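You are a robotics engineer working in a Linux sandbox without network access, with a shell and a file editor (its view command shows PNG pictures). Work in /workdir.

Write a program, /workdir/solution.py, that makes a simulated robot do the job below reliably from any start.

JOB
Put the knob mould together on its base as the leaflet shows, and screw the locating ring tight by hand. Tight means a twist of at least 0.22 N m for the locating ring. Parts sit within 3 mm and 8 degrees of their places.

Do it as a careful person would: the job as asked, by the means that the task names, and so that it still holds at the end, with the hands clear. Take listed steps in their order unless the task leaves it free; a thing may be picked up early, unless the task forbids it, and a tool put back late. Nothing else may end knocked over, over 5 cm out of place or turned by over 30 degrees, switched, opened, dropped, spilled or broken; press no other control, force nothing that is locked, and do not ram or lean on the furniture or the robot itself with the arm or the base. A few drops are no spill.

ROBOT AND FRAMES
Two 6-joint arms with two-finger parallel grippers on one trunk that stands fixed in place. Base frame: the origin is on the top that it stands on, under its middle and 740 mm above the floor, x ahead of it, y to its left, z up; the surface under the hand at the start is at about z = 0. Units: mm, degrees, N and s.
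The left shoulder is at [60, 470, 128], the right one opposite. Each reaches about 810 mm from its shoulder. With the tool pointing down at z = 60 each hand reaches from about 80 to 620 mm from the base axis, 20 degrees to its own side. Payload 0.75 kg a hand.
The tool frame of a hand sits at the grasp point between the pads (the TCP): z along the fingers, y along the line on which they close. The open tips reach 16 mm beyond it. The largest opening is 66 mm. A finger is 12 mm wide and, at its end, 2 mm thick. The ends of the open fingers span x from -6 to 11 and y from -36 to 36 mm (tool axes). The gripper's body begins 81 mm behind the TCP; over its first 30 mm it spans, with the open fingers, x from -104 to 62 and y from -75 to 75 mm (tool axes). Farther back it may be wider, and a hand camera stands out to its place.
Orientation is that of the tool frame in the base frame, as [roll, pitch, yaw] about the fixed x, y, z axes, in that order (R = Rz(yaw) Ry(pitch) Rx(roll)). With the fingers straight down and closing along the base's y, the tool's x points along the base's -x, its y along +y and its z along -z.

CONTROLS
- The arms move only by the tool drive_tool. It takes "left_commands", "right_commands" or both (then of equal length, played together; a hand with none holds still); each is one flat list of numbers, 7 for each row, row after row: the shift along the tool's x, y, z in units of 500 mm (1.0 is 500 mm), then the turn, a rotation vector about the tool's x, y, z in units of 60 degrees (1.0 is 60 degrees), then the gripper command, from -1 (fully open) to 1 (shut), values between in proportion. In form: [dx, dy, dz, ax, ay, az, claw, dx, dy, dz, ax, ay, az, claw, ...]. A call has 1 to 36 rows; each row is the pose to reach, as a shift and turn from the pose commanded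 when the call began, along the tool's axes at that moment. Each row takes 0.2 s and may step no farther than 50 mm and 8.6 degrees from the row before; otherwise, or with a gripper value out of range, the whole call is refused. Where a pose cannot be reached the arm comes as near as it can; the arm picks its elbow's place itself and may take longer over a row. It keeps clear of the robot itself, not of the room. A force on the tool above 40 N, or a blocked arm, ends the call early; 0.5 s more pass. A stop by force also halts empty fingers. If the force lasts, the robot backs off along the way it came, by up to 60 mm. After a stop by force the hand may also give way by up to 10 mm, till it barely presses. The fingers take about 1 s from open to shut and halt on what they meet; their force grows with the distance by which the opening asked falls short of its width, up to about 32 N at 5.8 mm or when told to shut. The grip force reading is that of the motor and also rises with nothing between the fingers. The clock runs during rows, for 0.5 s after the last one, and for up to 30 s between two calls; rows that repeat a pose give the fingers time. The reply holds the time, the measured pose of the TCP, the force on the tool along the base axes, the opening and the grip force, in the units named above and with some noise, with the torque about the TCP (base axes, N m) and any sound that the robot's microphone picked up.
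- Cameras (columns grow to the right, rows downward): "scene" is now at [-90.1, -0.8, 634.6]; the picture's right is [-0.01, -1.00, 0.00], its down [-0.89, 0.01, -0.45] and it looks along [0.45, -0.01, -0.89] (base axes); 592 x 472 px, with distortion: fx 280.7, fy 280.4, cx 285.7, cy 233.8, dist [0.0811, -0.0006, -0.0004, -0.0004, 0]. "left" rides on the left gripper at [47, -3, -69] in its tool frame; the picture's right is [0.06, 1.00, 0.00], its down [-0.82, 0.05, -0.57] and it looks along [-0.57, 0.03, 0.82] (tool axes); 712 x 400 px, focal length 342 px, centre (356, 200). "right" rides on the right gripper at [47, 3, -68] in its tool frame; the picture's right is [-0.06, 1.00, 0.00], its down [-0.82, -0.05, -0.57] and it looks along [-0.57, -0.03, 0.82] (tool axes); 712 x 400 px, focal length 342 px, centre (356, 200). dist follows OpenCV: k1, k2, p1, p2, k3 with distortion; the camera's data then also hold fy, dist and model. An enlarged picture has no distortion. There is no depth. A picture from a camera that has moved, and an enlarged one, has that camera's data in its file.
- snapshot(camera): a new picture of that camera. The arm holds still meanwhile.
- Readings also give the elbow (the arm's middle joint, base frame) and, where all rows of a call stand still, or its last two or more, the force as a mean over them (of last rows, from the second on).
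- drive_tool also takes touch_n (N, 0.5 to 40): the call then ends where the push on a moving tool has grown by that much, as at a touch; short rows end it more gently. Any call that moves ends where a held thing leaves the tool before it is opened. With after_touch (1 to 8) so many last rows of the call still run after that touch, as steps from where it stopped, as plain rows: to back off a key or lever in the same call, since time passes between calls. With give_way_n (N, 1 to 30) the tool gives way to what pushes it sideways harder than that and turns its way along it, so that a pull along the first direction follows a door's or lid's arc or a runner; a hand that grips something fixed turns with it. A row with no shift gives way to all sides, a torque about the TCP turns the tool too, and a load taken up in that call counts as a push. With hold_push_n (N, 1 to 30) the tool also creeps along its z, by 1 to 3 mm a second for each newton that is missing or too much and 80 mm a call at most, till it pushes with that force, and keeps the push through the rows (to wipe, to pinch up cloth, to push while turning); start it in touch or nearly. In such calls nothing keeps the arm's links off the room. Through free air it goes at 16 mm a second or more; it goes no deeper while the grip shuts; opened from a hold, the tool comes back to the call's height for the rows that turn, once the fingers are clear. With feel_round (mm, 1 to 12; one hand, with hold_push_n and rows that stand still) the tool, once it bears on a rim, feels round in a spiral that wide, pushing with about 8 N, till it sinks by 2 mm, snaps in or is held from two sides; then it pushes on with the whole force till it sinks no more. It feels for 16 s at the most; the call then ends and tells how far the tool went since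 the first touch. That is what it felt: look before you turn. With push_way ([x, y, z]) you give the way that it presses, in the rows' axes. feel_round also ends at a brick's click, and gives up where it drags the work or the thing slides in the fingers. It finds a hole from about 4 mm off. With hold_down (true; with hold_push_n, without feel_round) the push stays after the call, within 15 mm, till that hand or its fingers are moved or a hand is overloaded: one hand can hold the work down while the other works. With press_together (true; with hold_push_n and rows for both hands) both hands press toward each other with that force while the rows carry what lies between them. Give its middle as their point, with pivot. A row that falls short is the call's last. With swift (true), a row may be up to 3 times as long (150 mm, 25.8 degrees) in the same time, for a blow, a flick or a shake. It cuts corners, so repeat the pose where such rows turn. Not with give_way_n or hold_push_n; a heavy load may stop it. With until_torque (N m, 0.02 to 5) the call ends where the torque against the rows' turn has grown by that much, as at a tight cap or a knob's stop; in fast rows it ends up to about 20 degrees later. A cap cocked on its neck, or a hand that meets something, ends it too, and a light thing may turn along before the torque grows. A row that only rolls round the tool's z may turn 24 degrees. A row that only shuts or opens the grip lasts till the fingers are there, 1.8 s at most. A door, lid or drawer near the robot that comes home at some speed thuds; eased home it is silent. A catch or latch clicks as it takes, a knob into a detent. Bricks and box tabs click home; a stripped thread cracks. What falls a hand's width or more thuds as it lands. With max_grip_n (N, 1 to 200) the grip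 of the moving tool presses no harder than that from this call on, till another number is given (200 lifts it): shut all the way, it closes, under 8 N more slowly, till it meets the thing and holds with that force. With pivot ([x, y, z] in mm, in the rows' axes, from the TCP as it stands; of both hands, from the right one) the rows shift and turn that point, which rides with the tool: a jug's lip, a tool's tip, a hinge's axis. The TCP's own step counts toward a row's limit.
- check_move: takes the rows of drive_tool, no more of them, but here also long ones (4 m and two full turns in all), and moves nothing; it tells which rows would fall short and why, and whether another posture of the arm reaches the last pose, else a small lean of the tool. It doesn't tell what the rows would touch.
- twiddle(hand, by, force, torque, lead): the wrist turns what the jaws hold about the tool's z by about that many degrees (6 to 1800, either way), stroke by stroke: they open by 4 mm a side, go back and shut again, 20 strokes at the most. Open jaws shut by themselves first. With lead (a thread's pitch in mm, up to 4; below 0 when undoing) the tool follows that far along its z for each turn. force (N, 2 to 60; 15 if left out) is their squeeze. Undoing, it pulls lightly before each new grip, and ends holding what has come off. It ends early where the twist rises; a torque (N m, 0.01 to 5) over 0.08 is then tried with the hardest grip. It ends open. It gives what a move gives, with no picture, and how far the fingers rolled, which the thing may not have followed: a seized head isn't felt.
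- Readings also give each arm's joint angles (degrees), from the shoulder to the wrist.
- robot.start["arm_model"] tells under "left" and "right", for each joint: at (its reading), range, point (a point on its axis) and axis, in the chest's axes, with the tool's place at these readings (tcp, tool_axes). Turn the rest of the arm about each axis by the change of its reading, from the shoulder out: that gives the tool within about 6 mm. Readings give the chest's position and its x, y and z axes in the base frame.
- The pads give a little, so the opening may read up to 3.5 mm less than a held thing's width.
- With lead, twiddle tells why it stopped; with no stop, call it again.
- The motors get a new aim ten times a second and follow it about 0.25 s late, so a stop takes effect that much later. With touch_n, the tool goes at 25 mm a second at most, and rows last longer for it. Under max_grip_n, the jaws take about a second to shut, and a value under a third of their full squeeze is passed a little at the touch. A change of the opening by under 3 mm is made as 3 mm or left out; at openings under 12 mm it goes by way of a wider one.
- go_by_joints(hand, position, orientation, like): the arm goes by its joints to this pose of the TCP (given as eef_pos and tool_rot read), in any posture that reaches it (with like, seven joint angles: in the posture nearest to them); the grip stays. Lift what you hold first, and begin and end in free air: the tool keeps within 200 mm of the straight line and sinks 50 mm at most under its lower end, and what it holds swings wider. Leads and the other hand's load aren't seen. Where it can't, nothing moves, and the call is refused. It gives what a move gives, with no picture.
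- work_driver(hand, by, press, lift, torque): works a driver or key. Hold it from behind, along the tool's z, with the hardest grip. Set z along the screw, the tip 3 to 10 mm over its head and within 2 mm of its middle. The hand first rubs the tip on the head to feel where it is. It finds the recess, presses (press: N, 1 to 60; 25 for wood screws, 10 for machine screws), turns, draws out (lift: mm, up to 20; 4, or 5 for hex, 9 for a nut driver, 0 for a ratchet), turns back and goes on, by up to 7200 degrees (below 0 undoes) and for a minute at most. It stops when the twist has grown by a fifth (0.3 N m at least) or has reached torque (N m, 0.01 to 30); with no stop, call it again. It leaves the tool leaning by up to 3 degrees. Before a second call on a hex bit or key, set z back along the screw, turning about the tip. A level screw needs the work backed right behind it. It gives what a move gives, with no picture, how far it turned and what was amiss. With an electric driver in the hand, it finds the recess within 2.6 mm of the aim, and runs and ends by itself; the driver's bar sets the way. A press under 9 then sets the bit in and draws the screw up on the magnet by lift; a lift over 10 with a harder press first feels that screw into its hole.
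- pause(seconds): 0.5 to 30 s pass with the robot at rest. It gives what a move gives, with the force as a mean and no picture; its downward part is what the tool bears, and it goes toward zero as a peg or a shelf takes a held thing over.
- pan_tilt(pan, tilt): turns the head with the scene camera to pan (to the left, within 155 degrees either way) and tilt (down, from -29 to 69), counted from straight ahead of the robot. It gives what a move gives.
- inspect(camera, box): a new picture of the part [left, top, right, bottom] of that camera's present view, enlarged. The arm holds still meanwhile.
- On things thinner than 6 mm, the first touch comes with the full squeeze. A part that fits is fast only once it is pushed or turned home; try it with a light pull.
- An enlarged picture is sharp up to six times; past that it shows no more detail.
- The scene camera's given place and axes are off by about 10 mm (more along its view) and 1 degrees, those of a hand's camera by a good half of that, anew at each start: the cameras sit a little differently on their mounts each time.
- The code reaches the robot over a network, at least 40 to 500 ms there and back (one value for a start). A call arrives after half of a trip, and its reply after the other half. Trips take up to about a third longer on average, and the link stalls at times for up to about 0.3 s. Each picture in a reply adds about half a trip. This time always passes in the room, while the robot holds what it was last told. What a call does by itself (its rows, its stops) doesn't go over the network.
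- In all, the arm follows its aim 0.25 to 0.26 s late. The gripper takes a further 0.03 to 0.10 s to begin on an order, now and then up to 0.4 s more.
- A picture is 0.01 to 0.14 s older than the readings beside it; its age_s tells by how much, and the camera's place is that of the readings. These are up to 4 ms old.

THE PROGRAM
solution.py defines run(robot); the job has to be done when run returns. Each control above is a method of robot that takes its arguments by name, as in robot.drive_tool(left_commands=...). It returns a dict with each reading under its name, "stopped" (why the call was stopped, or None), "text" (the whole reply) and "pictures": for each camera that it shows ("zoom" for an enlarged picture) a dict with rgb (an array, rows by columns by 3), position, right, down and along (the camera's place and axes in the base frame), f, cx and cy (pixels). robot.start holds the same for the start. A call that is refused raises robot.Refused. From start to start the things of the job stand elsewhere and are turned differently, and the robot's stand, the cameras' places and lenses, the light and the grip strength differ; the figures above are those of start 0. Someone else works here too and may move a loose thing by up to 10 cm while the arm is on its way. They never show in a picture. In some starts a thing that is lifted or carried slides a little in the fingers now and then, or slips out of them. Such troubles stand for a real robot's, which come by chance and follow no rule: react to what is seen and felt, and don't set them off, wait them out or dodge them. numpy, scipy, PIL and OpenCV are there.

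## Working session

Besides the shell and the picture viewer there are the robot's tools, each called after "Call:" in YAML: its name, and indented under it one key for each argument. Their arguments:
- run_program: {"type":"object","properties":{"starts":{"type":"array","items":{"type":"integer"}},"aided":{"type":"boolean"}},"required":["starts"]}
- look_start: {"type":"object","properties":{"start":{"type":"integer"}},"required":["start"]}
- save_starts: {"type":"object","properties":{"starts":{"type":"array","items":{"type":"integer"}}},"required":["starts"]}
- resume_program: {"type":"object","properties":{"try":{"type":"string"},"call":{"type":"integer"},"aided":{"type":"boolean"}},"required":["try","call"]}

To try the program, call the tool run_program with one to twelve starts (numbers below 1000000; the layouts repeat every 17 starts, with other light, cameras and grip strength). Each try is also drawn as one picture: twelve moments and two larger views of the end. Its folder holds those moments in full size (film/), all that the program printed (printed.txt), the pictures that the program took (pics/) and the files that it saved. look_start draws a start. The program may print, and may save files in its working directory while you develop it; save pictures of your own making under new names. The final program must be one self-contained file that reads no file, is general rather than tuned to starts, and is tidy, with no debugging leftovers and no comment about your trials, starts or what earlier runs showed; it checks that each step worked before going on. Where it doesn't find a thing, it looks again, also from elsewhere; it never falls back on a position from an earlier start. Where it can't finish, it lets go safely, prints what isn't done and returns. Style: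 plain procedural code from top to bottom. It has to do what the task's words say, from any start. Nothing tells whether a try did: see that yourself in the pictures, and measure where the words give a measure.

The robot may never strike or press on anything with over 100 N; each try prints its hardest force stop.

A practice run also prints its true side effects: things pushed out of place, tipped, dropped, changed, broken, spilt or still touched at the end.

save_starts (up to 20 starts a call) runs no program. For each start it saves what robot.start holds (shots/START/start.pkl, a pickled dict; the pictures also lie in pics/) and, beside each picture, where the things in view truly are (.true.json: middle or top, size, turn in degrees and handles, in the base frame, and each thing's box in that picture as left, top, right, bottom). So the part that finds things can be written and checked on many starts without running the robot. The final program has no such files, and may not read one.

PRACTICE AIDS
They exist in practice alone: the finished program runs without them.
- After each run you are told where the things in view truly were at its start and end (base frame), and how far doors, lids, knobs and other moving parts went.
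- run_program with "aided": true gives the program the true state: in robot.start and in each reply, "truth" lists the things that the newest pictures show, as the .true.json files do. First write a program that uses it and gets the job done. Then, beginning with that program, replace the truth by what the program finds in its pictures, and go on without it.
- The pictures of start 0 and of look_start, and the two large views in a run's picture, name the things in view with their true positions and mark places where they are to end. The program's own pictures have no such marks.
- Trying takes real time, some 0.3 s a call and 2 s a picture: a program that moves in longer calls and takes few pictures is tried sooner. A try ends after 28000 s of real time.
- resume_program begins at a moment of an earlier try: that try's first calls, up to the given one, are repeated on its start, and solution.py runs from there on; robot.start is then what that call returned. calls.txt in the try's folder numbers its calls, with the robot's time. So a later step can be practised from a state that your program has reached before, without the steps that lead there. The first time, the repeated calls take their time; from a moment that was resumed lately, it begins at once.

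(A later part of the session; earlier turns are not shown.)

```bash
cd /workdir && ls runs && wc -l src/*.py dev/*.py && cat runs/017_start4/out.txt | tail -60
```

```text
002_start0
003_start0
004_start0
005_start0
006_start0
007_start0
008_start0
009_start0
010_start0
010_start1
010_start10
010_start11
010_start2
010_start3
010_start4
010_start5
010_start6
010_start7
010_start8
010_start9
011_start12
011_start13
011_start14
011_start15
011_start16
012_start0
012_start4
012_start7
013_start0
013_start3
013_start6
014_start0
015_start0
015_start12
015_start8
016_start0
016_start10
016_start3
016_start7
017_start11
017_start4
   107 src/a_geom.py
   181 src/b_fit.py
    92 src/c_arm.py
    91 src/d_models.py
   155 src/e_move.py
   233 src/f_see.py
   107 src/g_plan.py
   225 src/h_find.py
   222 src/i_grip.py
    31 dev/base.py
    17 dev/build.py
    39 dev/dimfit.py
     9 dev/find_main.py
    22 dev/foot_main.py
    21 dev/hooks.py
    13 dev/job_main.py
    27 dev/kin0.py
    20 dev/layouts.py
    15 dev/lib.py
    24 dev/load_main.py
    11 dev/mont.py
    36 dev/scan_main.py
    33 dev/survey_main.py
    18 dev/t1.py
    12 dev/t10.py
    17 dev/t11.py
    15 dev/t12.py
    27 dev/t13.py
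    27 dev/t14.py
    37 dev/t15.py
    19 dev/t16.py
    19 dev/t17.py
    12 dev/t18.py
    19 dev/t19.py
    12 dev/t2.py
    24 dev/t3.py
    19 dev/t4.py
    25 dev/t5.py
    48 dev/t6.py
    25 dev/t7.py
    18 dev/t8.py
    19 dev/t9.py
   122 dev/vis0.py
  2265 total
  fit019 ejector plate sup [0.92 0.88] n [220 332] x [-0.  -0.   0.  -0.2 -0.   0. ]
  miss [ 0.01 -0.13  0.06 -0.31 -0.03  0.05] in hand [ 4.2 -0.  19.8] [-10.1   0. ]
  lower 33 [-0.4  0.3 33.2 -0.1  0.1  0. ] -1
  lower 28 [-0.3  0.3 28.4 -0.1  0.   0.2] -1
  lower 23 [-0.2  0.3 23.1 -0.1 -0.1  0.2] -1
  lower 18 [-0.3  0.3 18.1  0.   0.   0.1] -1
  lower 13 [-0.4 -0.2 14.  -0.1  0.   0.2] -2
  lower 8 [-1.  -0.   8.8 -0.1  0.1  0.2] -1
  lower 3 [-0.8 -0.3  4.1 -0.1  0.1  0.3] -1
  lower -2 [-0.7 -0.1  0.5 -0.2  0.   0.3] 5
  lower -7 [-0.5 -0.6  0.4 -0.4  0.   0.2] 10
  fit020 ejector plate sup [0.88 0.86] n [179 304] x [ 0.4  1.  -0.1  0.2  0.   0.2]
  SEAT ejector plate [-0.06  0.38  0.02  0.08  0.04  0.44]
PLAN ejector pin right [ 48. -68. 104.  -2.  35.   4.] [ 62. -47.  67.  12.  53. -34.]
  grip width 4.6
  fit023 ejector pin sup [0.88 0.9  0.86] n [40 87] x [-0.6  0.1 -0.5  0.3 -0.3 -0.1]
  miss [ 0.48  0.57  8.92  0.19 -0.12 -0.17] in hand [13.1 -0.2 42.3] [-19.    0.2]
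  fit024 ejector pin sup [0.84 0.91 0.82] n [37 78] x [ 0.   0.1  0.   0.1  0.  -0. ]
  miss [-0.36  0.15 -0.53 -0.36  0.01  0.  ] in hand [13.2 -0.2 42.3] [-19.1   0.2]
  lower 10 [ 0.5  0.1 12.2 -0.4 -0.1  0.3] 4
  lower 5 [ 0.7  0.8  7.  -0.1 -0.2  0.3] 4
  lower 0 [ 0.6  0.8  2.2  0.1 -0.3  0.1] 4
  lower -5 [ 0.7  0.8 -0.7  0.3 -0.1 -0.2] 11
  lower -10 [ 2.3  2.3 -2.6  0.6 -0.9  0.1] 8
  fit025 ejector pin sup [0.96 0.88 0.84] n [57 87] x [-2.1 -1.9  0.8 -0.4  0.6  0. ]
  SEAT ejector pin [ 0.14  0.34 -0.39 -0.19  0.23  0.08]
PLAN ejector pin right [ 42. -69. 103.   1.  46.  -3.] [ 61. -50.  71.   6.  61. -31.]
  grip width 4.6
  fit028 ejector pin sup [0.77 0.71 0.81 0.89] n [32 72] x [ 0.8 -0.1 -0.2  0.1 -0.  -0. ]
  miss [-0.9  -0.33  7.25 -0.07 -0.   -0.04] in hand [ 9.5 -0.1 43.9] [-9.9  0.1]
  fit029 ejector pin sup [0.85 0.69 0.81 0.91] n [36 87] x [-0.1 -0.1  0.2  0.   0.1 -0. ]
  miss [ 0.18 -0.1  -0.28 -0.02  0.26  0.09] in hand [ 9.4 -0.2 44.3] [-10.1   0.1]
  lower 11 [-0.4 -0.4 10.2 -0.1 -0.2 -0.5] 4
  lower 6 [ 0.1  0.3  7.5  0.2 -0.3  0.3] 4
  lower 1 [-0.2  0.1  2.1  0.1 -0.  -0.1] 4
  lower -4 [ 0.3  0.1 -0.5  0.  -0.2  0. ] 12
  lower -9 [ 1.7  1.6 -2.1  0.5 -0.8  0. ] 15
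  fit030 ejector pin sup [0.84 0.83 0.81 0.97] n [44 84] x [-0.3 -0.6  0.5  0.3 -0.3  0. ]
  SEAT ejector pin [ 1.37  0.98 -0.55  1.06 -1.38  0.04]
PLAN spring right [  7. -81. 127.  13.  39. -63.] [ 65. -41.  57.   2.  65. -11.]
  grip width 13.9
  fit033 spring sup [0.71 0.78 0.81 0.93 1.  ] n [67 93] x [ 0.7 -0.1 -0.8 -0.1  0.3  0. ]
  miss [-0.73 -0.3   8.28 -0.64  0.55  0.34] in hand [ 5.6 -0.  20.7] [-10.5  -0. ]
  fit034 spring sup [0.73 0.78 0.81 0.97 0.92] n [72 92] x [ 0.1 -0.  -0.1 -0.1  0.   0. ]
  miss [ 0.36  0.01  0.31 -0.08  0.03 -0.15] in hand [ 5.8 -0.  20.5] [-10.5  -0.1]
  lower 47 [-0.6 -0.5 45.9 -0.2  0.2  0.3] -1
  lower 42 [-1.   0.4 42.9  0.2  0.2  0.1] 4
  lower 37 [ 0.2  0.2 39.3  0.1 -0.  -0.2] 4
  lower 32 [ 0.6  0.2 34.8  0.1 -0.1  0.1] 4
  lower 27 [ 0.4  0.2 29.5  0.1 -0.1 -0. ] 4
  lower 22 [ 0.3  0.3 25.1  0.1 -0.1 -0. ] 4
  lower 17 [ 0.1  0.3 19.3  0.1  0.1 -0. ] 4
  lower 12 [-0.1  0.1 15.   0.2 -0.  -0. ] 4
  lower 7 [ 0.   0.2  8.9  0.1  0.  -0. ] 4
  lower 2 [ 0.1  0.6  4.8  0.2 -0.  -0. ] 3
  lower -3 [-0.   0.6  0.2  0.1  0.  -0. ] 8
  lower -8 [ 1.   1.7 -0.1  0.4 -0.3  0.1] 14
  fit035 spring sup [0.77 0.61 0.82 0.72 0.81] n [74 83] x [ 0.1 -0.3  0.1 -0.3 -0.4  0. ]
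TROUBLE not seen
cpu 50.436648419 mem 239
```

```bash
cd /workdir && cat src/a_geom.py src/b_fit.py src/c_arm.py
```

```text
import functools
import itertools
import math

import cv2
import numpy as np
from scipy.optimize import least_squares
from scipy.spatial import ConvexHull
from scipy.spatial.transform import Rotation

DEG = math.pi / 180
UP = np.array([0.0, 0.0, 1.0])


class Trouble(Exception):
    """A step could not be done."""


# ---------------------------------------------------------------- poses (4 x 4 matrices, mm and radians)

def pose(rotation=np.eye(3), place=(0, 0, 0)):
    matrix = np.eye(4)
    matrix[:3, :3] = rotation
    matrix[:3, 3] = place
    return matrix


def shift(x=0.0, y=0.0, z=0.0):
    return pose(place=(x, y, z))


def turn(axis, angle):
    """Turn about the x (0), y (1) or z (2) axis."""
    matrix = np.eye(4)
    i, j = (axis + 1) % 3, (axis + 2) % 3
    matrix[i, i] = matrix[j, j] = math.cos(angle)
    matrix[j, i] = math.sin(angle)
    matrix[i, j] = -matrix[j, i]
    return matrix


def invert(matrix):
    return pose(matrix[:3, :3].T, -matrix[:3, :3].T @ matrix[:3, 3])


def carry(matrix, points):
    return np.asarray(points, float) @ matrix[:3, :3].T + matrix[:3, 3]


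def from_vector(vector):
    return pose(cv2.Rodrigues(np.array(vector[3:], float))[0], vector[:3])


def to_vector(matrix):
    return np.r_[matrix[:3, 3], Rotation.from_matrix(matrix[:3, :3]).as_rotvec()]


def norm(vector):
    return float(np.linalg.norm(vector))


def heading(vector):
    return math.atan2(vector[1], vector[0])


def tool_axes(azimuth, pitch):
    """Fingers down, camera looking toward azimuth, fingers leaning that way by pitch."""
    return turn(2, azimuth) @ turn(1, math.pi - pitch)


def hull(points, margin=0.0):
    """A convex solid: 24 planes [nx, ny, nz, d] with n . p + d < 0 inside, and 24 corners [x, y, z, 1]."""
    planes = np.unique(ConvexHull(points).equations.round(4), axis=0) - (0, 0, 0, margin)
    return np.array([np.resize(planes, (24, 4)), np.resize(np.c_[points, np.ones(len(points))], (24, 4))])


def box(x0, x1, y0, y1, z0, z1):
    return hull([(x, y, z) for x in (x0, x1) for y in (y0, y1) for z in (z0, z1)])


def post(x, y, radius, z0, z1):
    angles = np.arange(12) * math.pi / 6
    return hull([(x + radius * math.cos(a), y + radius * math.sin(a), z) for a in angles for z in (z0, z1)])


def placed(matrix, solids):
    return list(np.reshape(solids, (-1, 2, 24, 4)) @ np.array([invert(matrix), matrix.T]))


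def clearance(these, those):
    """The gap between two sets of solids, at the least; below zero they overlap."""
    these, those = np.reshape(these, (-1, 2, 24, 4)), np.reshape(those, (-1, 2, 24, 4))
    gaps = []
    for one, other in ((these, those), (those, these)):
        heights = other[:, 1].transpose(1, 0, 2).reshape(-1, 4) @ one[:, 0].transpose(1, 0, 2).reshape(-1, 4).T
        gaps.append(heights.reshape(24, len(other), 24, len(one)).min(0).max(1))
    return float(np.maximum(gaps[0], gaps[1].T).min(initial=999))


def hidden(solids, eye, points):
    """Which points have a solid between them and the eye."""
    rays, behind = points - eye, np.zeros(len(points), bool)
    for planes, _ in solids:
        slope = planes[:, :3] @ rays.T
        cross = -(planes[:, :3] @ eye + planes[:, 3] + 0.2)[:, None] / np.where(abs(slope) < 1e-9, 1e-9, slope)
        behind |= np.where(slope <= -1e-9, cross, 0).max(0, initial=0) < np.where(slope > -1e-9, cross, 1).min(0, initial=1)
    return behind


# ---------------------------------------------------------------- edge models and their fit to pictures

# An edge is a row of points [x, y, z, step to the next point, depth under the surface that it is seen in].

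def segment(start, end):
    start, end = np.array(start, float), np.array(end, float)
    count = max(2, int(norm(end - start)))
    step = (end - start) / count
    return np.c_[start + np.outer(np.arange(1, count), step), np.tile(np.r_[step, 0], (count - 1, 1))]


def circle(x, y, z, radius, depth=0.0):
    count = int(2 * math.pi * radius) + 12
    angles = np.arange(count) * 2 * math.pi / count
    cos, sin, step, none = np.cos(angles), np.sin(angles), 2 * math.pi * radius / count, np.zeros(count)
    return np.c_[x + radius * cos, y + radius * sin, z + none, -step * sin, step * cos, none, depth + none]


def loop(x0, x1, y0, y1, z):
    corners = [(x0, y0, z), (x1, y0, z), (x1, y1, z), (x0, y1, z)]
    return list(zip(corners, corners[1:] + corners))


def shape(boxes=(), rods=(), rims=(), lines=(), cores=()):
    """Boxes (x0, x1, y0, y1, z0, z1) and upright rods (x, y, radius, z0, z1) show edges and hide what is
    behind them. Rims (x, y, z, radius[, depth]) and lines only show; cores only hide."""
    lines = list(lines)
    for x0, x1, y0, y1, z0, z1 in boxes:
        lines += loop(x0, x1, y0, y1, z0) + loop(x0, x1, y0, y1, z1)
        lines += [((x, y, z0), (x, y, z1)) for x in (x0, x1) for y in (y0, y1)]
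    return {'edges': np.vstack([circle(*rim) for rim in rims] + [segment(*line) for line in lines]), 'rods': rods,
            'solids': [box(*sides) for sides in boxes] + [post(*rod) for rod in rods] + list(cores)}


def outline(model, eye):
    edges = [model['edges']]
    for x, y, radius, z0, z1 in model['rods']:
        away = eye[:2] - (x, y)
        spread = math.acos(min(1.0, radius / max(norm(away), 1e-6)))
        for angle in (heading(away) + spread, heading(away) - spread):
            foot = (x + radius * math.cos(angle), y + radius * math.sin(angle))
            edges.append(segment((*foot, z0), (*foot, z1)))
    return np.vstack(edges)


def project(view, points):
    """Pixels of points that are given in the camera's frame."""
    return points[..., :2] / np.maximum(points[..., 2:], 1.0) * view['f'] + view['centre']


def rays(view, pixels):
    pixels = np.asarray(pixels, float)
    flat = (pixels - view['centre']) / view['f']
    return np.concatenate([flat, np.ones(pixels.shape[:-1] + (1,))], -1)


def on_level(view, pixels, height):
    """Where the rays through these pixels meet a level plane."""
    way, eye = rays(view, pixels) @ view['camera'][:3, :3].T, view['camera'][:3, 3]
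    return eye + way * (height - eye[2]) / np.minimum(way[..., 2:], -0.02)


def inside(view, pixels, margin=4):
    return ((pixels > margin) & (pixels < np.array(view['rgb'].shape[1::-1]) - 1 - margin)).all(-1)


def visible(view, camera, model, place, blockers):
    """The edge points of a model that a view shows, and the edges' normals in the picture."""
    relative = invert(camera) @ place
    edges = outline(model, invert(relative)[:3, 3])
    near = carry(relative, edges[:, :3])
    pixels = project(view, near)
    step = project(view, near + edges[:, 3:6] @ relative[:3, :3].T) - pixels
    length = np.linalg.norm(step, axis=1)
    keep = inside(view, pixels) & (near[:, 2] > 20) & (length * near[:, 2] > 0.15 * view['f'])
    keep &= np.diff(np.cumsum(np.minimum(length, 4) * keep) // 4, prepend=-1) > 0
    keep[keep] = view['clear'][tuple((pixels[keep, ::-1] // 4).astype(int).T)]
    keep[keep] = ~hidden(blockers, camera[:3, 3], carry(place, edges[keep, :3] + edges[keep, 6:] * UP))
    return edges[keep, :3], step[keep, ::-1] * (1, -1) / length[keep, None]


def toned(view):
    return cv2.GaussianBlur(cv2.sqrt(np.float32(view['rgb']) + 4) * 8, (0, 0), 0.8)


def edge_field(view, blur):
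    """The way across the edges near each pixel, as a vector with twice its angle."""
    image = toned(view)
    gx, gy = cv2.Sobel(image, -1, 1, 0) / 8, cv2.Sobel(image, -1, 0, 1) / 8
    field = np.dstack([(gx * gx - gy * gy).sum(2), 2 * (gx * gy).sum(2)])
    field /= (gx * gx + gy * gy).sum(2)[..., None] + 6
    return cv2.GaussianBlur(field, (0, 0), blur)


def nearest_edges(image, pixels, normals, reach):
    """How far along each normal the likeliest edge lies, and whether there is one."""
    steps = np.arange(-reach - 1.5, reach + 1.6, 0.5)
    profile = 0
    for side in (-1.5, 0, 1.5):
        line = (pixels + side * normals[:, ::-1] * (1, -1))[:, None] + steps[:, None] * normals[:, None]
        profile = profile + cv2.remap(image, line.astype(np.float32), None, cv2.INTER_CUBIC,
                                      borderMode=cv2.BORDER_REPLICATE) / 3
    slope, steps = np.linalg.norm(profile[:, 2:] - profile[:, :-2], axis=2), steps[2:-2]
    before, here, after = slope[:, :-2], slope[:, 1:-1], slope[:, 2:]
    merit = ((here >= before) & (here > after) & (here > 1.8)) * np.minimum(here, 12) ** 0.7 \
        * np.exp(-(steps / reach) ** 2)
    best = np.arange(len(pixels)), merit.argmax(1)
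    bend = np.minimum(before[best] - 2 * here[best] + after[best], -1e-6)
    return steps[best[1]] + 0.25 * (before[best] - after[best]) / bend, merit[best] > 0


def sightings(views, models, layout, x):
    """For each view and model: the pixels and normals of its visible edges, and how they move with x."""
    cameras, places = layout(x)
    nudged = [layout(x + 1e-3 * unit) for unit in np.eye(len(x))]
    solids = [solid for model, place in zip(models, places) for solid in placed(place, model['solids'])]
    found = []
    for i, view in enumerate(views):
        for j, model in enumerate(models):
            points, normals = visible(view, cameras[i], model, places[j], solids + view['blockers'])
            if len(points) > 2:
                pixels = project(view, carry(invert(cameras[i]) @ places[j], points))
                moved = [project(view, carry(invert(c[i]) @ p[j], points)) for c, p in nudged]
                depth = float(np.median(carry(invert(cameras[i]) @ places[j], points)[:, 2]))
                found.append({'view': i, 'model': j, 'pixels': pixels, 'normals': normals,
                              'slopes': (np.array(moved) - pixels) / 1e-3, 'noise': 0.3 + 0.06 * view['f'] / depth})
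    return found


def search(views, models, layout, x, free, tries=3000):
    """Vary the free entries of x widely, then ever less, for the most edges under the models' outlines."""
    random, x, free = np.random.default_rng(0), np.array(x, float), list(free)
    seen = [s for s in sightings(views, models, layout, x) if abs(s['slopes'][free]).max() > 0.05]
    if not seen:
        return x
    trials = np.vstack([np.zeros(len(free)), random.normal(size=(tries, len(free)))]).astype(np.float32)
    spread = max(np.median(np.linalg.norm(np.linalg.norm(s['slopes'][free], axis=0), axis=1)) for s in seen)
    for blur in (min(5.0, 1.5 + spread / 8), min(3.0, 1.2 + spread / 16), 1.3, 1.0):
        fields = {i: edge_field(views[i], blur) for i in {s['view'] for s in seen}}
        merit = -0.004 / blur * ((x[free] + trials) ** 2).sum(1)
        for s in seen:
            some = slice(None, None, 1 + len(s['pixels']) // 200)
            nx, ny = s['normals'][some].T
            pixels = s['pixels'][some] + np.tensordot(trials, s['slopes'][free][:, some], 1)
            field = cv2.remap(fields[s['view']], pixels.astype(np.float32), None, cv2.INTER_LINEAR)
            share = math.sqrt(len(s['pixels'])) / sum(math.sqrt(len(t['pixels'])) for t in seen)
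            merit += share * (field[..., 0] * (nx * nx - ny * ny) + field[..., 1] * 2 * nx * ny).mean(1)
        best = trials[np.argsort(-merit)[:25]]
        jitter = random.normal(size=(tries // 50, 25, len(free))) * random.uniform(0.1, 1, (tries // 50, 25, 1))
        sway = np.maximum(np.max([abs(s['slopes'][free]).mean(1).max(1) for s in seen], 0), 2 * blur)
        trials = np.vstack([best, (best + jitter * 1.5 * blur / sway).reshape(-1, len(free))]).astype(np.float32)
    x[free] += best[0]
    return x


def refine(views, models, layout, x, reaches=(4, 2.5, 1.5)):
    """Pull the models onto the nearest edges. layout(x) gives the poses of the cameras and of the models;
    x is expected to be about 0 +- 1. Returns x, its covariance and, per view and model, the edge points
    that were borne out and those that were looked for."""
    x, images = np.array(x, float), [toned(view) for view in views]
    weight, borne, sought = np.eye(len(x)), *np.zeros((2, len(views), len(models)))
    for reach in reaches:
        seen = sightings(views, models, layout, x)
        for s in seen:
            s['gaps'], s['met'] = nearest_edges(images[s['view']], s['pixels'], s['normals'], reach + s['noise'])
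            s['rows'] = (s['slopes'] * s['normals']).sum(2).T
        step = np.zeros(len(x))
        for _ in range(6):
            weight, pull = np.eye(len(x)), -x
            for s in seen:
                miss = (s['gaps'] - s['rows'] @ step) / max(s['noise'] * 1.5, reach * 0.4)
                trust = s['met'] / (1 + miss ** 2) ** 2 / s['noise'] ** 2 / max(1.0, len(miss) / 60)
                weight, pull = weight + (s['rows'].T * trust) @ s['rows'], pull + (s['rows'].T * trust) @ s['gaps']
                borne[s['view'], s['model']] = (s['met'] & (abs(miss) < 1.3)).sum()
                sought[s['view'], s['model']] = len(miss)
            step = np.linalg.solve(weight, pull)
        x += step
    return {'x': x, 'covariance': np.linalg.inv(weight), 'borne': borne, 'sought': sought,
            'support': borne.sum(0) / np.maximum(sought.sum(0), 12)}

# ---------------------------------------------------------------- arm kinematics
# Joints: waist, shoulder, elbow, forearm roll, wrist pitch, wrist roll.

JOINT_LOW = np.array([-150, -165, 16, -110, 14, -165]) * DEG
JOINT_HIGH = np.array([150, -12, 150, 110, 121, 165]) * DEG


def frames(arm, q):
    """The frames at the elbow, the wrist and the tool."""
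    elbow = shift(*arm['shoulder']) @ turn(2, q[0]) @ turn(1, q[1]) @ shift(arm['upper']) @ turn(1, q[2])
    wrist = elbow @ turn(0, q[3]) @ shift(arm['fore']) @ turn(1, q[4])
    return elbow, wrist, wrist @ turn(0, q[5]) @ shift(arm['hand']) @ turn(1, math.pi / 2)


def forward(arm, q):
    return frames(arm, q)[2]


def inverse(arm, tool):
    """Joints for a tool pose; out of reach, the arm comes out stretched toward it."""
    wrist = tool[:3, 3] - arm['hand'] * tool[:3, 2] - arm['shoulder']
    upper, fore = arm['upper'], arm['fore']
    elbow = math.acos(min(1.0, max(-1.0, (wrist @ wrist - upper ** 2 - fore ** 2) / (2 * upper * fore))))
    shoulder = -math.atan2(wrist[2], math.hypot(wrist[0], wrist[1])) \
        - math.atan2(fore * math.sin(elbow), upper + fore * math.cos(elbow))
    rest = (turn(2, heading(wrist)) @ turn(1, shoulder + elbow)).T @ tool @ turn(1, -math.pi / 2)
    return np.array([heading(wrist), shoulder, elbow, math.atan2(rest[1, 0], -rest[2, 0]),
                     math.acos(min(1.0, max(-1.0, rest[0, 0]))), math.atan2(rest[0, 1], rest[0, 2])])


def joint_room(q):
    """How far the joints are from their limits; below zero they are beyond."""
    return float(min((q - JOINT_LOW).min(), (JOINT_HIGH - q).min()))


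def weight_load(arm, q):
    """The share of the arm's own weight that bends each joint, about 1 on a level shoulder."""
    elbow, wrist, tool = frames(arm, q)
    out = np.array([math.cos(q[0]), math.sin(q[0]), 0.0])
    hand = 0.8 * (carry(tool, (-10, 0, -100)) - wrist[:3, 3])
    fore = hand + 1.3 * (wrist[:3, 3] - elbow[:3, 3])
    upper = fore + 2.2 * (elbow[:3, 3] - arm['shoulder'])
    moment = np.cross(UP, hand)
    return np.array([0, upper @ out, fore @ out, moment @ elbow[:3, 0], moment @ wrist[:3, 1], 0]) / 1000


def joint_error(arm, q):
    """True joints minus read joints."""
    return arm['offset'] + arm['give'] * weight_load(arm, q)


def true_tool(arm):
    return forward(arm, arm['q'])


def other_arm(world, arm):
    return world['arms']['right' if arm['side'] > 0 else 'left']


def reported_camera(picture):
    left, _, right = np.linalg.svd(np.c_[picture['right'], picture['down'], picture['along']])
    return pose(left @ right, picture['position'])


def reported_tool(reply, name):
    return pose(Rotation.from_euler('xyz', reply[name + '_tool_rot'], degrees=True).as_matrix(),
                reply[name + '_eef_pos'])


def take_readings(world, reply):
    for name, arm in world['arms'].items():
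        arm['read'] = inverse(arm, reported_tool(reply, name))
        arm['q'] = arm['read'] + joint_error(arm, arm['read'])
        arm['width'] = reply[name + '_width']
        arm['force'] = reply[name + '_ft_force']  #dev


def new_arm(start, name):
    model = start['arm_model'][name]
    points = np.array(model['point'])
    picture = start['pictures'][name]
    mount = invert(reported_tool(start, name)) @ reported_camera(picture)
    return {'name': name, 'side': 1 if name == 'left' else -1,
            'shoulder': points[1] + start['chest position'],
            'upper': norm(points[3] - points[1]), 'fore': norm(points[5] - points[3]),
            'hand': norm(np.array(model['tcp']) - points[5]),
            'lens': {'f': picture['f'], 'centre': np.array([picture['cx'], picture['cy']]),
                     'size': np.array(picture['rgb'].shape[1::-1])},
            'offset': np.zeros(6), 'give': np.zeros(6), 'mount': mount,
            'lead': np.zeros((2, 6)), 'aim': None, 'claw': -1.0, 'held': None, 'sway': np.eye(4)}
```

```bash
cd /workdir && cat src/d_models.py src/e_move.py
```

```text
# ---------------------------------------------------------------- the hand and the parts (mm)

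@functools.cache
def finger_solids(width, margin=0.0):
    """The two fingers in the tool's frame, grown by a margin."""
    solids = []
    for side in (1, -1):
        corners = [(-0.4, 0, 16), (9.4, 0, 16), (-0.4, 2.2, 16), (9.4, 2.2, 16), (-17.3, 4.7, -30), (19, 4.7, -30),
                   (-14, 18, -20), (16.6, 18, -20), (-30, 9, -62), (25, 9, -62), (-30, 40, -62), (25, 40, -62)]
        solids.append(hull([(x, side * (width / 2 + y), z) for x, y, z in corners], margin))
    return solids


def finger_model(width):
    lines = []
    for side in (1, -1):
        y = side * width / 2
        lines += [((-0.39, y, 16), (9.39, y, 16)), ((-0.39, y, 16), (-17.24, y + side * 4.7, -30)),
                  ((9.39, y + side * 2.23, 16), (16.6, y + side * 17.91, -20))]
    return shape(lines=lines)


HAND = [box(-104, 62, -34, 34, -150, -81), box(-45, 45, -75, 75, -150, -76), box(30, 66, -26, 26, -90, -52),
        box(-35, 35, -45, 45, -235, -150)]
FOREARM, UPPER_ARM = [box(-30, 310, -45, 45, -35, 35)], [box(0, 320, -50, 50, -45, 45)]


def arm_solids(arm, q, width):
    elbow, _, tool = frames(arm, q)
    return placed(tool, finger_solids(round(width)) + HAND) + placed(elbow, FOREARM) \
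        + placed(shift(*arm['shoulder']) @ turn(2, q[0]) @ turn(1, q[1]), UPPER_ARM)


LEAFLET = hull([(x, y, z) for x, z in ((0, 0), (94, 265), (99, 265), (193, 0)) for y in (-212, 212)])


def holes(ys, top, radius, bevel):
    """The rims of bevelled holes in a row along y."""
    return [rim for y in ys for rim in ((0, y, top, radius + bevel), (0, y, top - bevel, radius, bevel))]


BASE = shape(boxes=[(-27, 27, 48, 80, 14, 48), (-27, 27, -80, -48, 14, 48)], rods=[(0, 0, 5, 14, 32)],
             rims=holes((64, -64), 48, 6.1, 1.2) + [(0, 0, 34, 3), (0, 0, 32, 5), (0, 0, 14, 5)],
             lines=loop(-45, 45, -100, 100, 1.5) + loop(-45, 45, -100, 100, 12.5) + loop(-43.5, 43.5, -98.5, 98.5, 14),
             cores=[hull([(a * (45 - inset), b * (100 - inset), z) for a in (1, -1) for b in (1, -1)
                          for z, inset in ((0, 0), (12.5, 0), (14, 1.5))])])


def turned_part(pieces, rims=()):
    """A round part from its pieces (radius, z0, z1, bevel at the foot, bevel at the top)."""
    rods = [(0, 0, radius, z0 + foot, z1 - top) for radius, z0, z1, foot, top in pieces]
    own = {rim for radius, z0, z1, foot, top in pieces
           for rim in ((0, 0, z0 + foot, radius), (0, 0, z1 - top, radius), (0, 0, z1, radius - top))}
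    return shape(rods=rods, rims=sorted(own) + list(rims))


# colour: as colours() gives it; top: width, length and height of what shows from above;
# hold: the width to grip, and the height of the fingertips.
PARTS = {
    'ejector plate': {
        'model': shape(boxes=[(-27, 27, -47, 47, 0, 14)], rims=holes((27, -27), 14, 3.1, 1) + [(0, 0, 14, 5.15)]),
        'count': 1, 'colour': (-0.45, -0.27, -0.45), 'spread': (0.16, 0.16, 0.55), 'top': (54, 94, 14), 'hold': (54, 3)},
    'core plate': {
        'model': shape(boxes=[(-27, 27, -80, 80, 0, 18)],
                       rims=holes((27, -27), 18, 12.15, 1) + [(0, 64, 18, 6.15), (0, -64, 18, 6.15)]),
        'count': 1, 'colour': (-0.44, -0.25, 0.8), 'spread': (0.16, 0.11, 0.6), 'top': (54, 160, 18), 'hold': (54, 3)},
    'cavity plate': {
        'model': shape(boxes=[(-27, 27, -80, 80, 0, 20)], cores=[post(0, 0, 15.5, 20, 26.9)],
                       rims=[(0, 64, 20, 6.15), (0, -64, 20, 6.15), (0, 0, 27, 14.2), (0, 0, 27, 12.2)]),
        'count': 1, 'colour': (-0.13, -0.6, 0.0), 'spread': (0.22, 0.25, 0.9), 'top': (54, 160, 20), 'hold': (54, 4)},
    'spring': {
        'model': turned_part([(7.38, 0, 18.8, 0.8, 0.75)], holes([0], 18.8, 3.95, 1)),
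        'count': 2, 'colour': (-1.3, -0.13, -0.15), 'spread': (0.55, 0.2, 0.8), 'top': (14, 14, 12), 'hold': (15, 5)},
    'core insert': {
        'model': turned_part([(12, 0, 10, 1, 0), (8, 10, 20, 0, 1)], [(0, 0, 20, 3.2)]),
        'count': 2, 'colour': (-0.65, 0.55, 0.1), 'spread': (0.22, 0.3, 0.9), 'top': (22, 22, 12), 'hold': (16, 11.5)},
    'sprue bush': {
        'model': turned_part([(6, 0, 20, 1, 0), (11, 20, 35, 0, 1)], [(0, 0, 35, 2.5)]),
        'count': 1, 'colour': (-0.95, 0.23, 0.1), 'spread': (0.25, 0.18, 0.9), 'top': (20, 20, 30), 'hold': (22, 28)},
    'locating ring': {
        'model': turned_part([(21.1, 0, 19, 0, 1.1)], [(0, 0, 19, 7)]),
        'count': 1, 'colour': (-0.43, -0.27, -0.45), 'spread': (0.16, 0.16, 0.55), 'top': (40, 40, 16), 'hold': (42, 4)},
    'rack': {
        'model': shape(boxes=[(-20, 20, -125, 125, 0, 24)]),
        'count': 1, 'colour': (-0.47, -0.14, 0.75), 'spread': (0.16, 0.13, 0.6), 'top': (40, 250, 24)},
    'ejector pin': {'model': turned_part([(3, 0, 60, 0.8, 0.8)]), 'count': 2, 'top': (6, 6, 60), 'hold': (6, 27)},
    'guide pillar': {'model': turned_part([(6, 0, 66, 1.5, 1.5)]), 'count': 2, 'top': (12, 12, 66), 'hold': (12, 34)}}
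RACK_HOLES = [shift(0, y, 4) for y in (-100, -50, 0, 50, 100)]
ROUND = ('spring', 'core insert', 'sprue bush', 'locating ring', 'ejector pin', 'guide pillar')


# ---------------------------------------------------------------- moving the arms
# A joint stops short of its aim by a lag that depends on the way it last went. The aims lead by that lag.

def lags(arm, q):
    """Aim minus reading, for joints that go down (row 0) and up (row 1)."""
    _, shoulder, elbow, roll, _, _ = weight_load(arm, q)
    plate = arm['held'] is not None and arm['held']['kind'] not in ROUND
    return arm['lead'] + DEG * np.array(
        [[-0.15, -0.6 - 2.3 * shoulder - 0.5 * plate, -2.3 * elbow - 0.2 * plate, -0.15 - 8 * roll, -0.2, -0.2],
         [0.15, 0.3 - 0.7 * shoulder - 0.25 * plate, -0.2 * plate, 0.15 - 8 * roll, 0.2, 0.2]])


def as_row(arm, back, q, claw):
    step = to_vector(back @ forward(arm, q))
    return [float(value) for value in (*step[:3] / 500, *step[3:] / (60 * DEG), claw)]


def in_steps(arm, start, end, stride=45.0):
    """Joint values from start to end, so near each other that each can be a row."""
    tools = [forward(arm, start + (end - start) * t) for t in np.linspace(0, 1, 9)]
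    steps = np.array([to_vector(invert(a) @ b) for a, b in zip(tools, tools[1:])])
    size = max(np.linalg.norm(steps[:, :3], axis=1).max() / stride, np.linalg.norm(steps[:, 3:], axis=1).max() / (7.5 * DEG))
    count = int(8 * size) + 1
    return [start + (end - start) * (k + 1) / count for k in range(count)]


def allowed(world, arm, waypoints):
    """Whether the robot would follow this way of true joint values."""
    aims = [arm['aim']] + [q - joint_error(arm, q) for q in waypoints]
    path = [a + (b - a) * t for a, b in zip(aims, aims[1:]) for t in np.linspace(0, 1, 36 // len(waypoints) + 1)[1:]]
    back = invert(forward(arm, arm['aim']))
    rows = [value for q in path for value in as_row(arm, back, q, arm['claw'])]
    try:
        text = world['robot'].check_move(**{arm['name'] + '_commands': rows})['text']
    except world['robot'].Refused as refusal:
        text = str(refusal)
    if 'every row' not in text: print('NOT ALLOWED', (waypoints[-1] / DEG).round(), text)  #dev
    return 'every row' in text


def send(world, arm, aims, **options):
    """Drive through these joint aims. Returns why the robot stopped, or None."""
    aims = [q for start, end in zip([arm['aim']] + aims, aims) for q in in_steps(arm, start, end, 48.0)]
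    for first in range(0, len(aims), 30):
        back, some = invert(forward(arm, arm['aim'])), aims[first:first + 30]
        rows = {arm['name'] + '_commands': [value for q in some for value in as_row(arm, back, q, arm['claw'])]}
        if norm(some[-1] - arm['aim']) > 0 and 'every row' not in world['robot'].check_move(**rows)['text']:
            print(world['robot'].check_move(**rows)['text'][:200])  #dev
            raise Trouble(f"the {arm['name']} arm cannot go that way")
        reply = world['robot'].drive_tool(**rows, **options)
        before = arm['read']  #dev
        take_readings(world, reply)
        LOG.append((arm['name'], arm['held'] and arm['held']['kind'], arm['aim'], np.array(some), before, arm['read'], reply[arm['name'] + '_ft_force'], reply[arm['name'] + '_ft_torque']))  #dev
        arm['aim'] = some[-1]
        odd(reply)  #dev
        if reply['stopped']:
            arm['aim'] = arm['read']
            return reply['stopped']
    return None


def steer(world, arm, path, nudge=False, learn=True, **options):
    """Follow a path of true joint values. A nudge of the wrist makes the robot take up even a tiny change."""
    aims, last, began = [], arm['read'], arm['read']
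    way, aim = np.zeros(6, int), arm['aim']
    for q in path:
        read = q - joint_error(arm, q)
        moves = abs(read - last) > 0.02 * DEG
        turned = moves & (way != np.sign(read - last))
        way = np.where(moves, np.sign(read - last), way).astype(int)
        if turned.any() and len(path) > 1:
            aims.append(np.where(turned, last + lags(arm, last)[(way > 0) * 1, range(6)], aim))
        aim = np.where(moves, read + lags(arm, read)[(way > 0) * 1, range(6)], aim)
        aims.append(aim)
        last = np.where(moves, read, last)
    if nudge:
        aim = np.where(way == 0, last + lags(arm, last).mean(0), aim)
        aims[-1], way[5] = aim, way[5] or 1
        aim[5] = last[5] + lags(arm, last)[int(way[5] > 0), 5]
        aims.insert(-1, aim - (0, 0, 0, 0, 0, way[5] * 2 * DEG))
    stopped = send(world, arm, aims + [aim] * 2, **options)
    if learn and not stopped:
        moved = way * (arm['read'] - began) > 0.1 * DEG
        miss = aim - arm['read'] - lags(arm, arm['read'])[(way > 0) * 1, range(6)]
        for joint in np.flatnonzero(way):
            if moved[joint] or nudge:
                arm['lead'][int(way[joint] > 0), joint] += np.clip(miss[joint], -DEG, DEG) * (0.7 if nudge else 0.4)
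    return stopped


def go_home(world, arm):
    """The robot's own move to the home pose, which also makes its commanded pose known again."""
    arm['aim'] = arm['home'] - joint_error(arm, arm['home'])
    tool = forward(arm, arm['aim'])
    angles = Rotation.from_matrix(tool[:3, :3]).as_euler('xyz', degrees=True)
    take_readings(world, world['robot'].go_by_joints(hand=arm['name'], position=tool[:3, 3].tolist(),
                                                     orientation=angles.tolist()))


def glide(world, arm, waypoints):
    """Go by the joints through free air."""
    aims, last = [arm['aim']], arm['read']
    for q in waypoints:
        read = q - joint_error(arm, q)
        start, end = aims[-1], read + lags(arm, read)[(read > last) * 1, range(6)]
        count = int(1.6 * len(in_steps(arm, start, end, 25.0 if arm['held'] else 42.0))) + 2
        aims += [start + (end - start) * (1 - math.cos(angle)) / 2 for angle in np.linspace(0, math.pi, count + 1)[1:]]
        last = read
    arm['sway'] = np.eye(4)
    if send(world, arm, aims[1:] + aims[-1:] * 2):
        raise Trouble(f"the {arm['name']} arm met something")


def straight(arm, tool, stride):
    """Joint values along the straight line to a tool pose."""
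    start = true_tool(arm)
    step = to_vector(invert(start) @ tool)
    count = int(max(norm(step[:3]) / stride, norm(step[3:]) / (4 * DEG))) + 1
    return [inverse(arm, start @ from_vector(step * (k + 1) / count)) for k in range(count)]


def slide(world, arm, tool, stride=12.0, **options):
    return steer(world, arm, straight(arm, tool, stride), **options)


def settle(world, arm, tool, tip=np.zeros(3), tolerance=0.4, rounds=7):
    """Bring a point of the tool to its place. What is left of a miss to the side is made up by the wrist,
    whose joints give the finest steps. Returns that miss."""
    goal = carry(tool, tip)
    for attempt in range(rounds + 1):
        now = true_tool(arm)
        miss, twist = goal - carry(now, tip), to_vector(tool @ invert(now))[3:]
        rough = abs(miss[2]) > 1.2 or norm(miss[:2]) > 2.5 or norm(twist[:2]) > 1.2 * DEG
        if VERBOSE: print('   settle', miss.round(2), (twist / DEG).round(2))  #dev
        if attempt == rounds or not rough and norm(miss[:2]) < tolerance and abs(twist[2]) < tolerance * 0.8 * DEG:
            return norm(miss[:2])
        q = inverse(arm, tool)
        if not rough:
            nudged = [forward(arm, arm['q'] + 1e-4 * unit) for unit in np.eye(6)[3:]]
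            slopes = [np.r_[(carry(t, tip) - carry(now, tip))[:2], to_vector(t @ invert(now))[5]] for t in nudged]
            q = arm['q'] + np.r_[0, 0, 0, np.linalg.solve(np.transpose(slopes), np.r_[miss[:2], twist[2]]) * 1e-4]
        if steer(world, arm, [q], nudge=True):
            raise Trouble(f"the {arm['name']} hand met something")


def set_jaws(world, arm, width, **options):
    arm['claw'] = float(np.clip(1 - width / 33.5, -1, 1))
    send(world, arm, [arm['aim']] * 3, **options)


def relax(world, arm):
    """Stop pushing, and stay."""
    send(world, arm, [arm['read'] + lags(arm, arm['read']).mean(0)] * 2)
```

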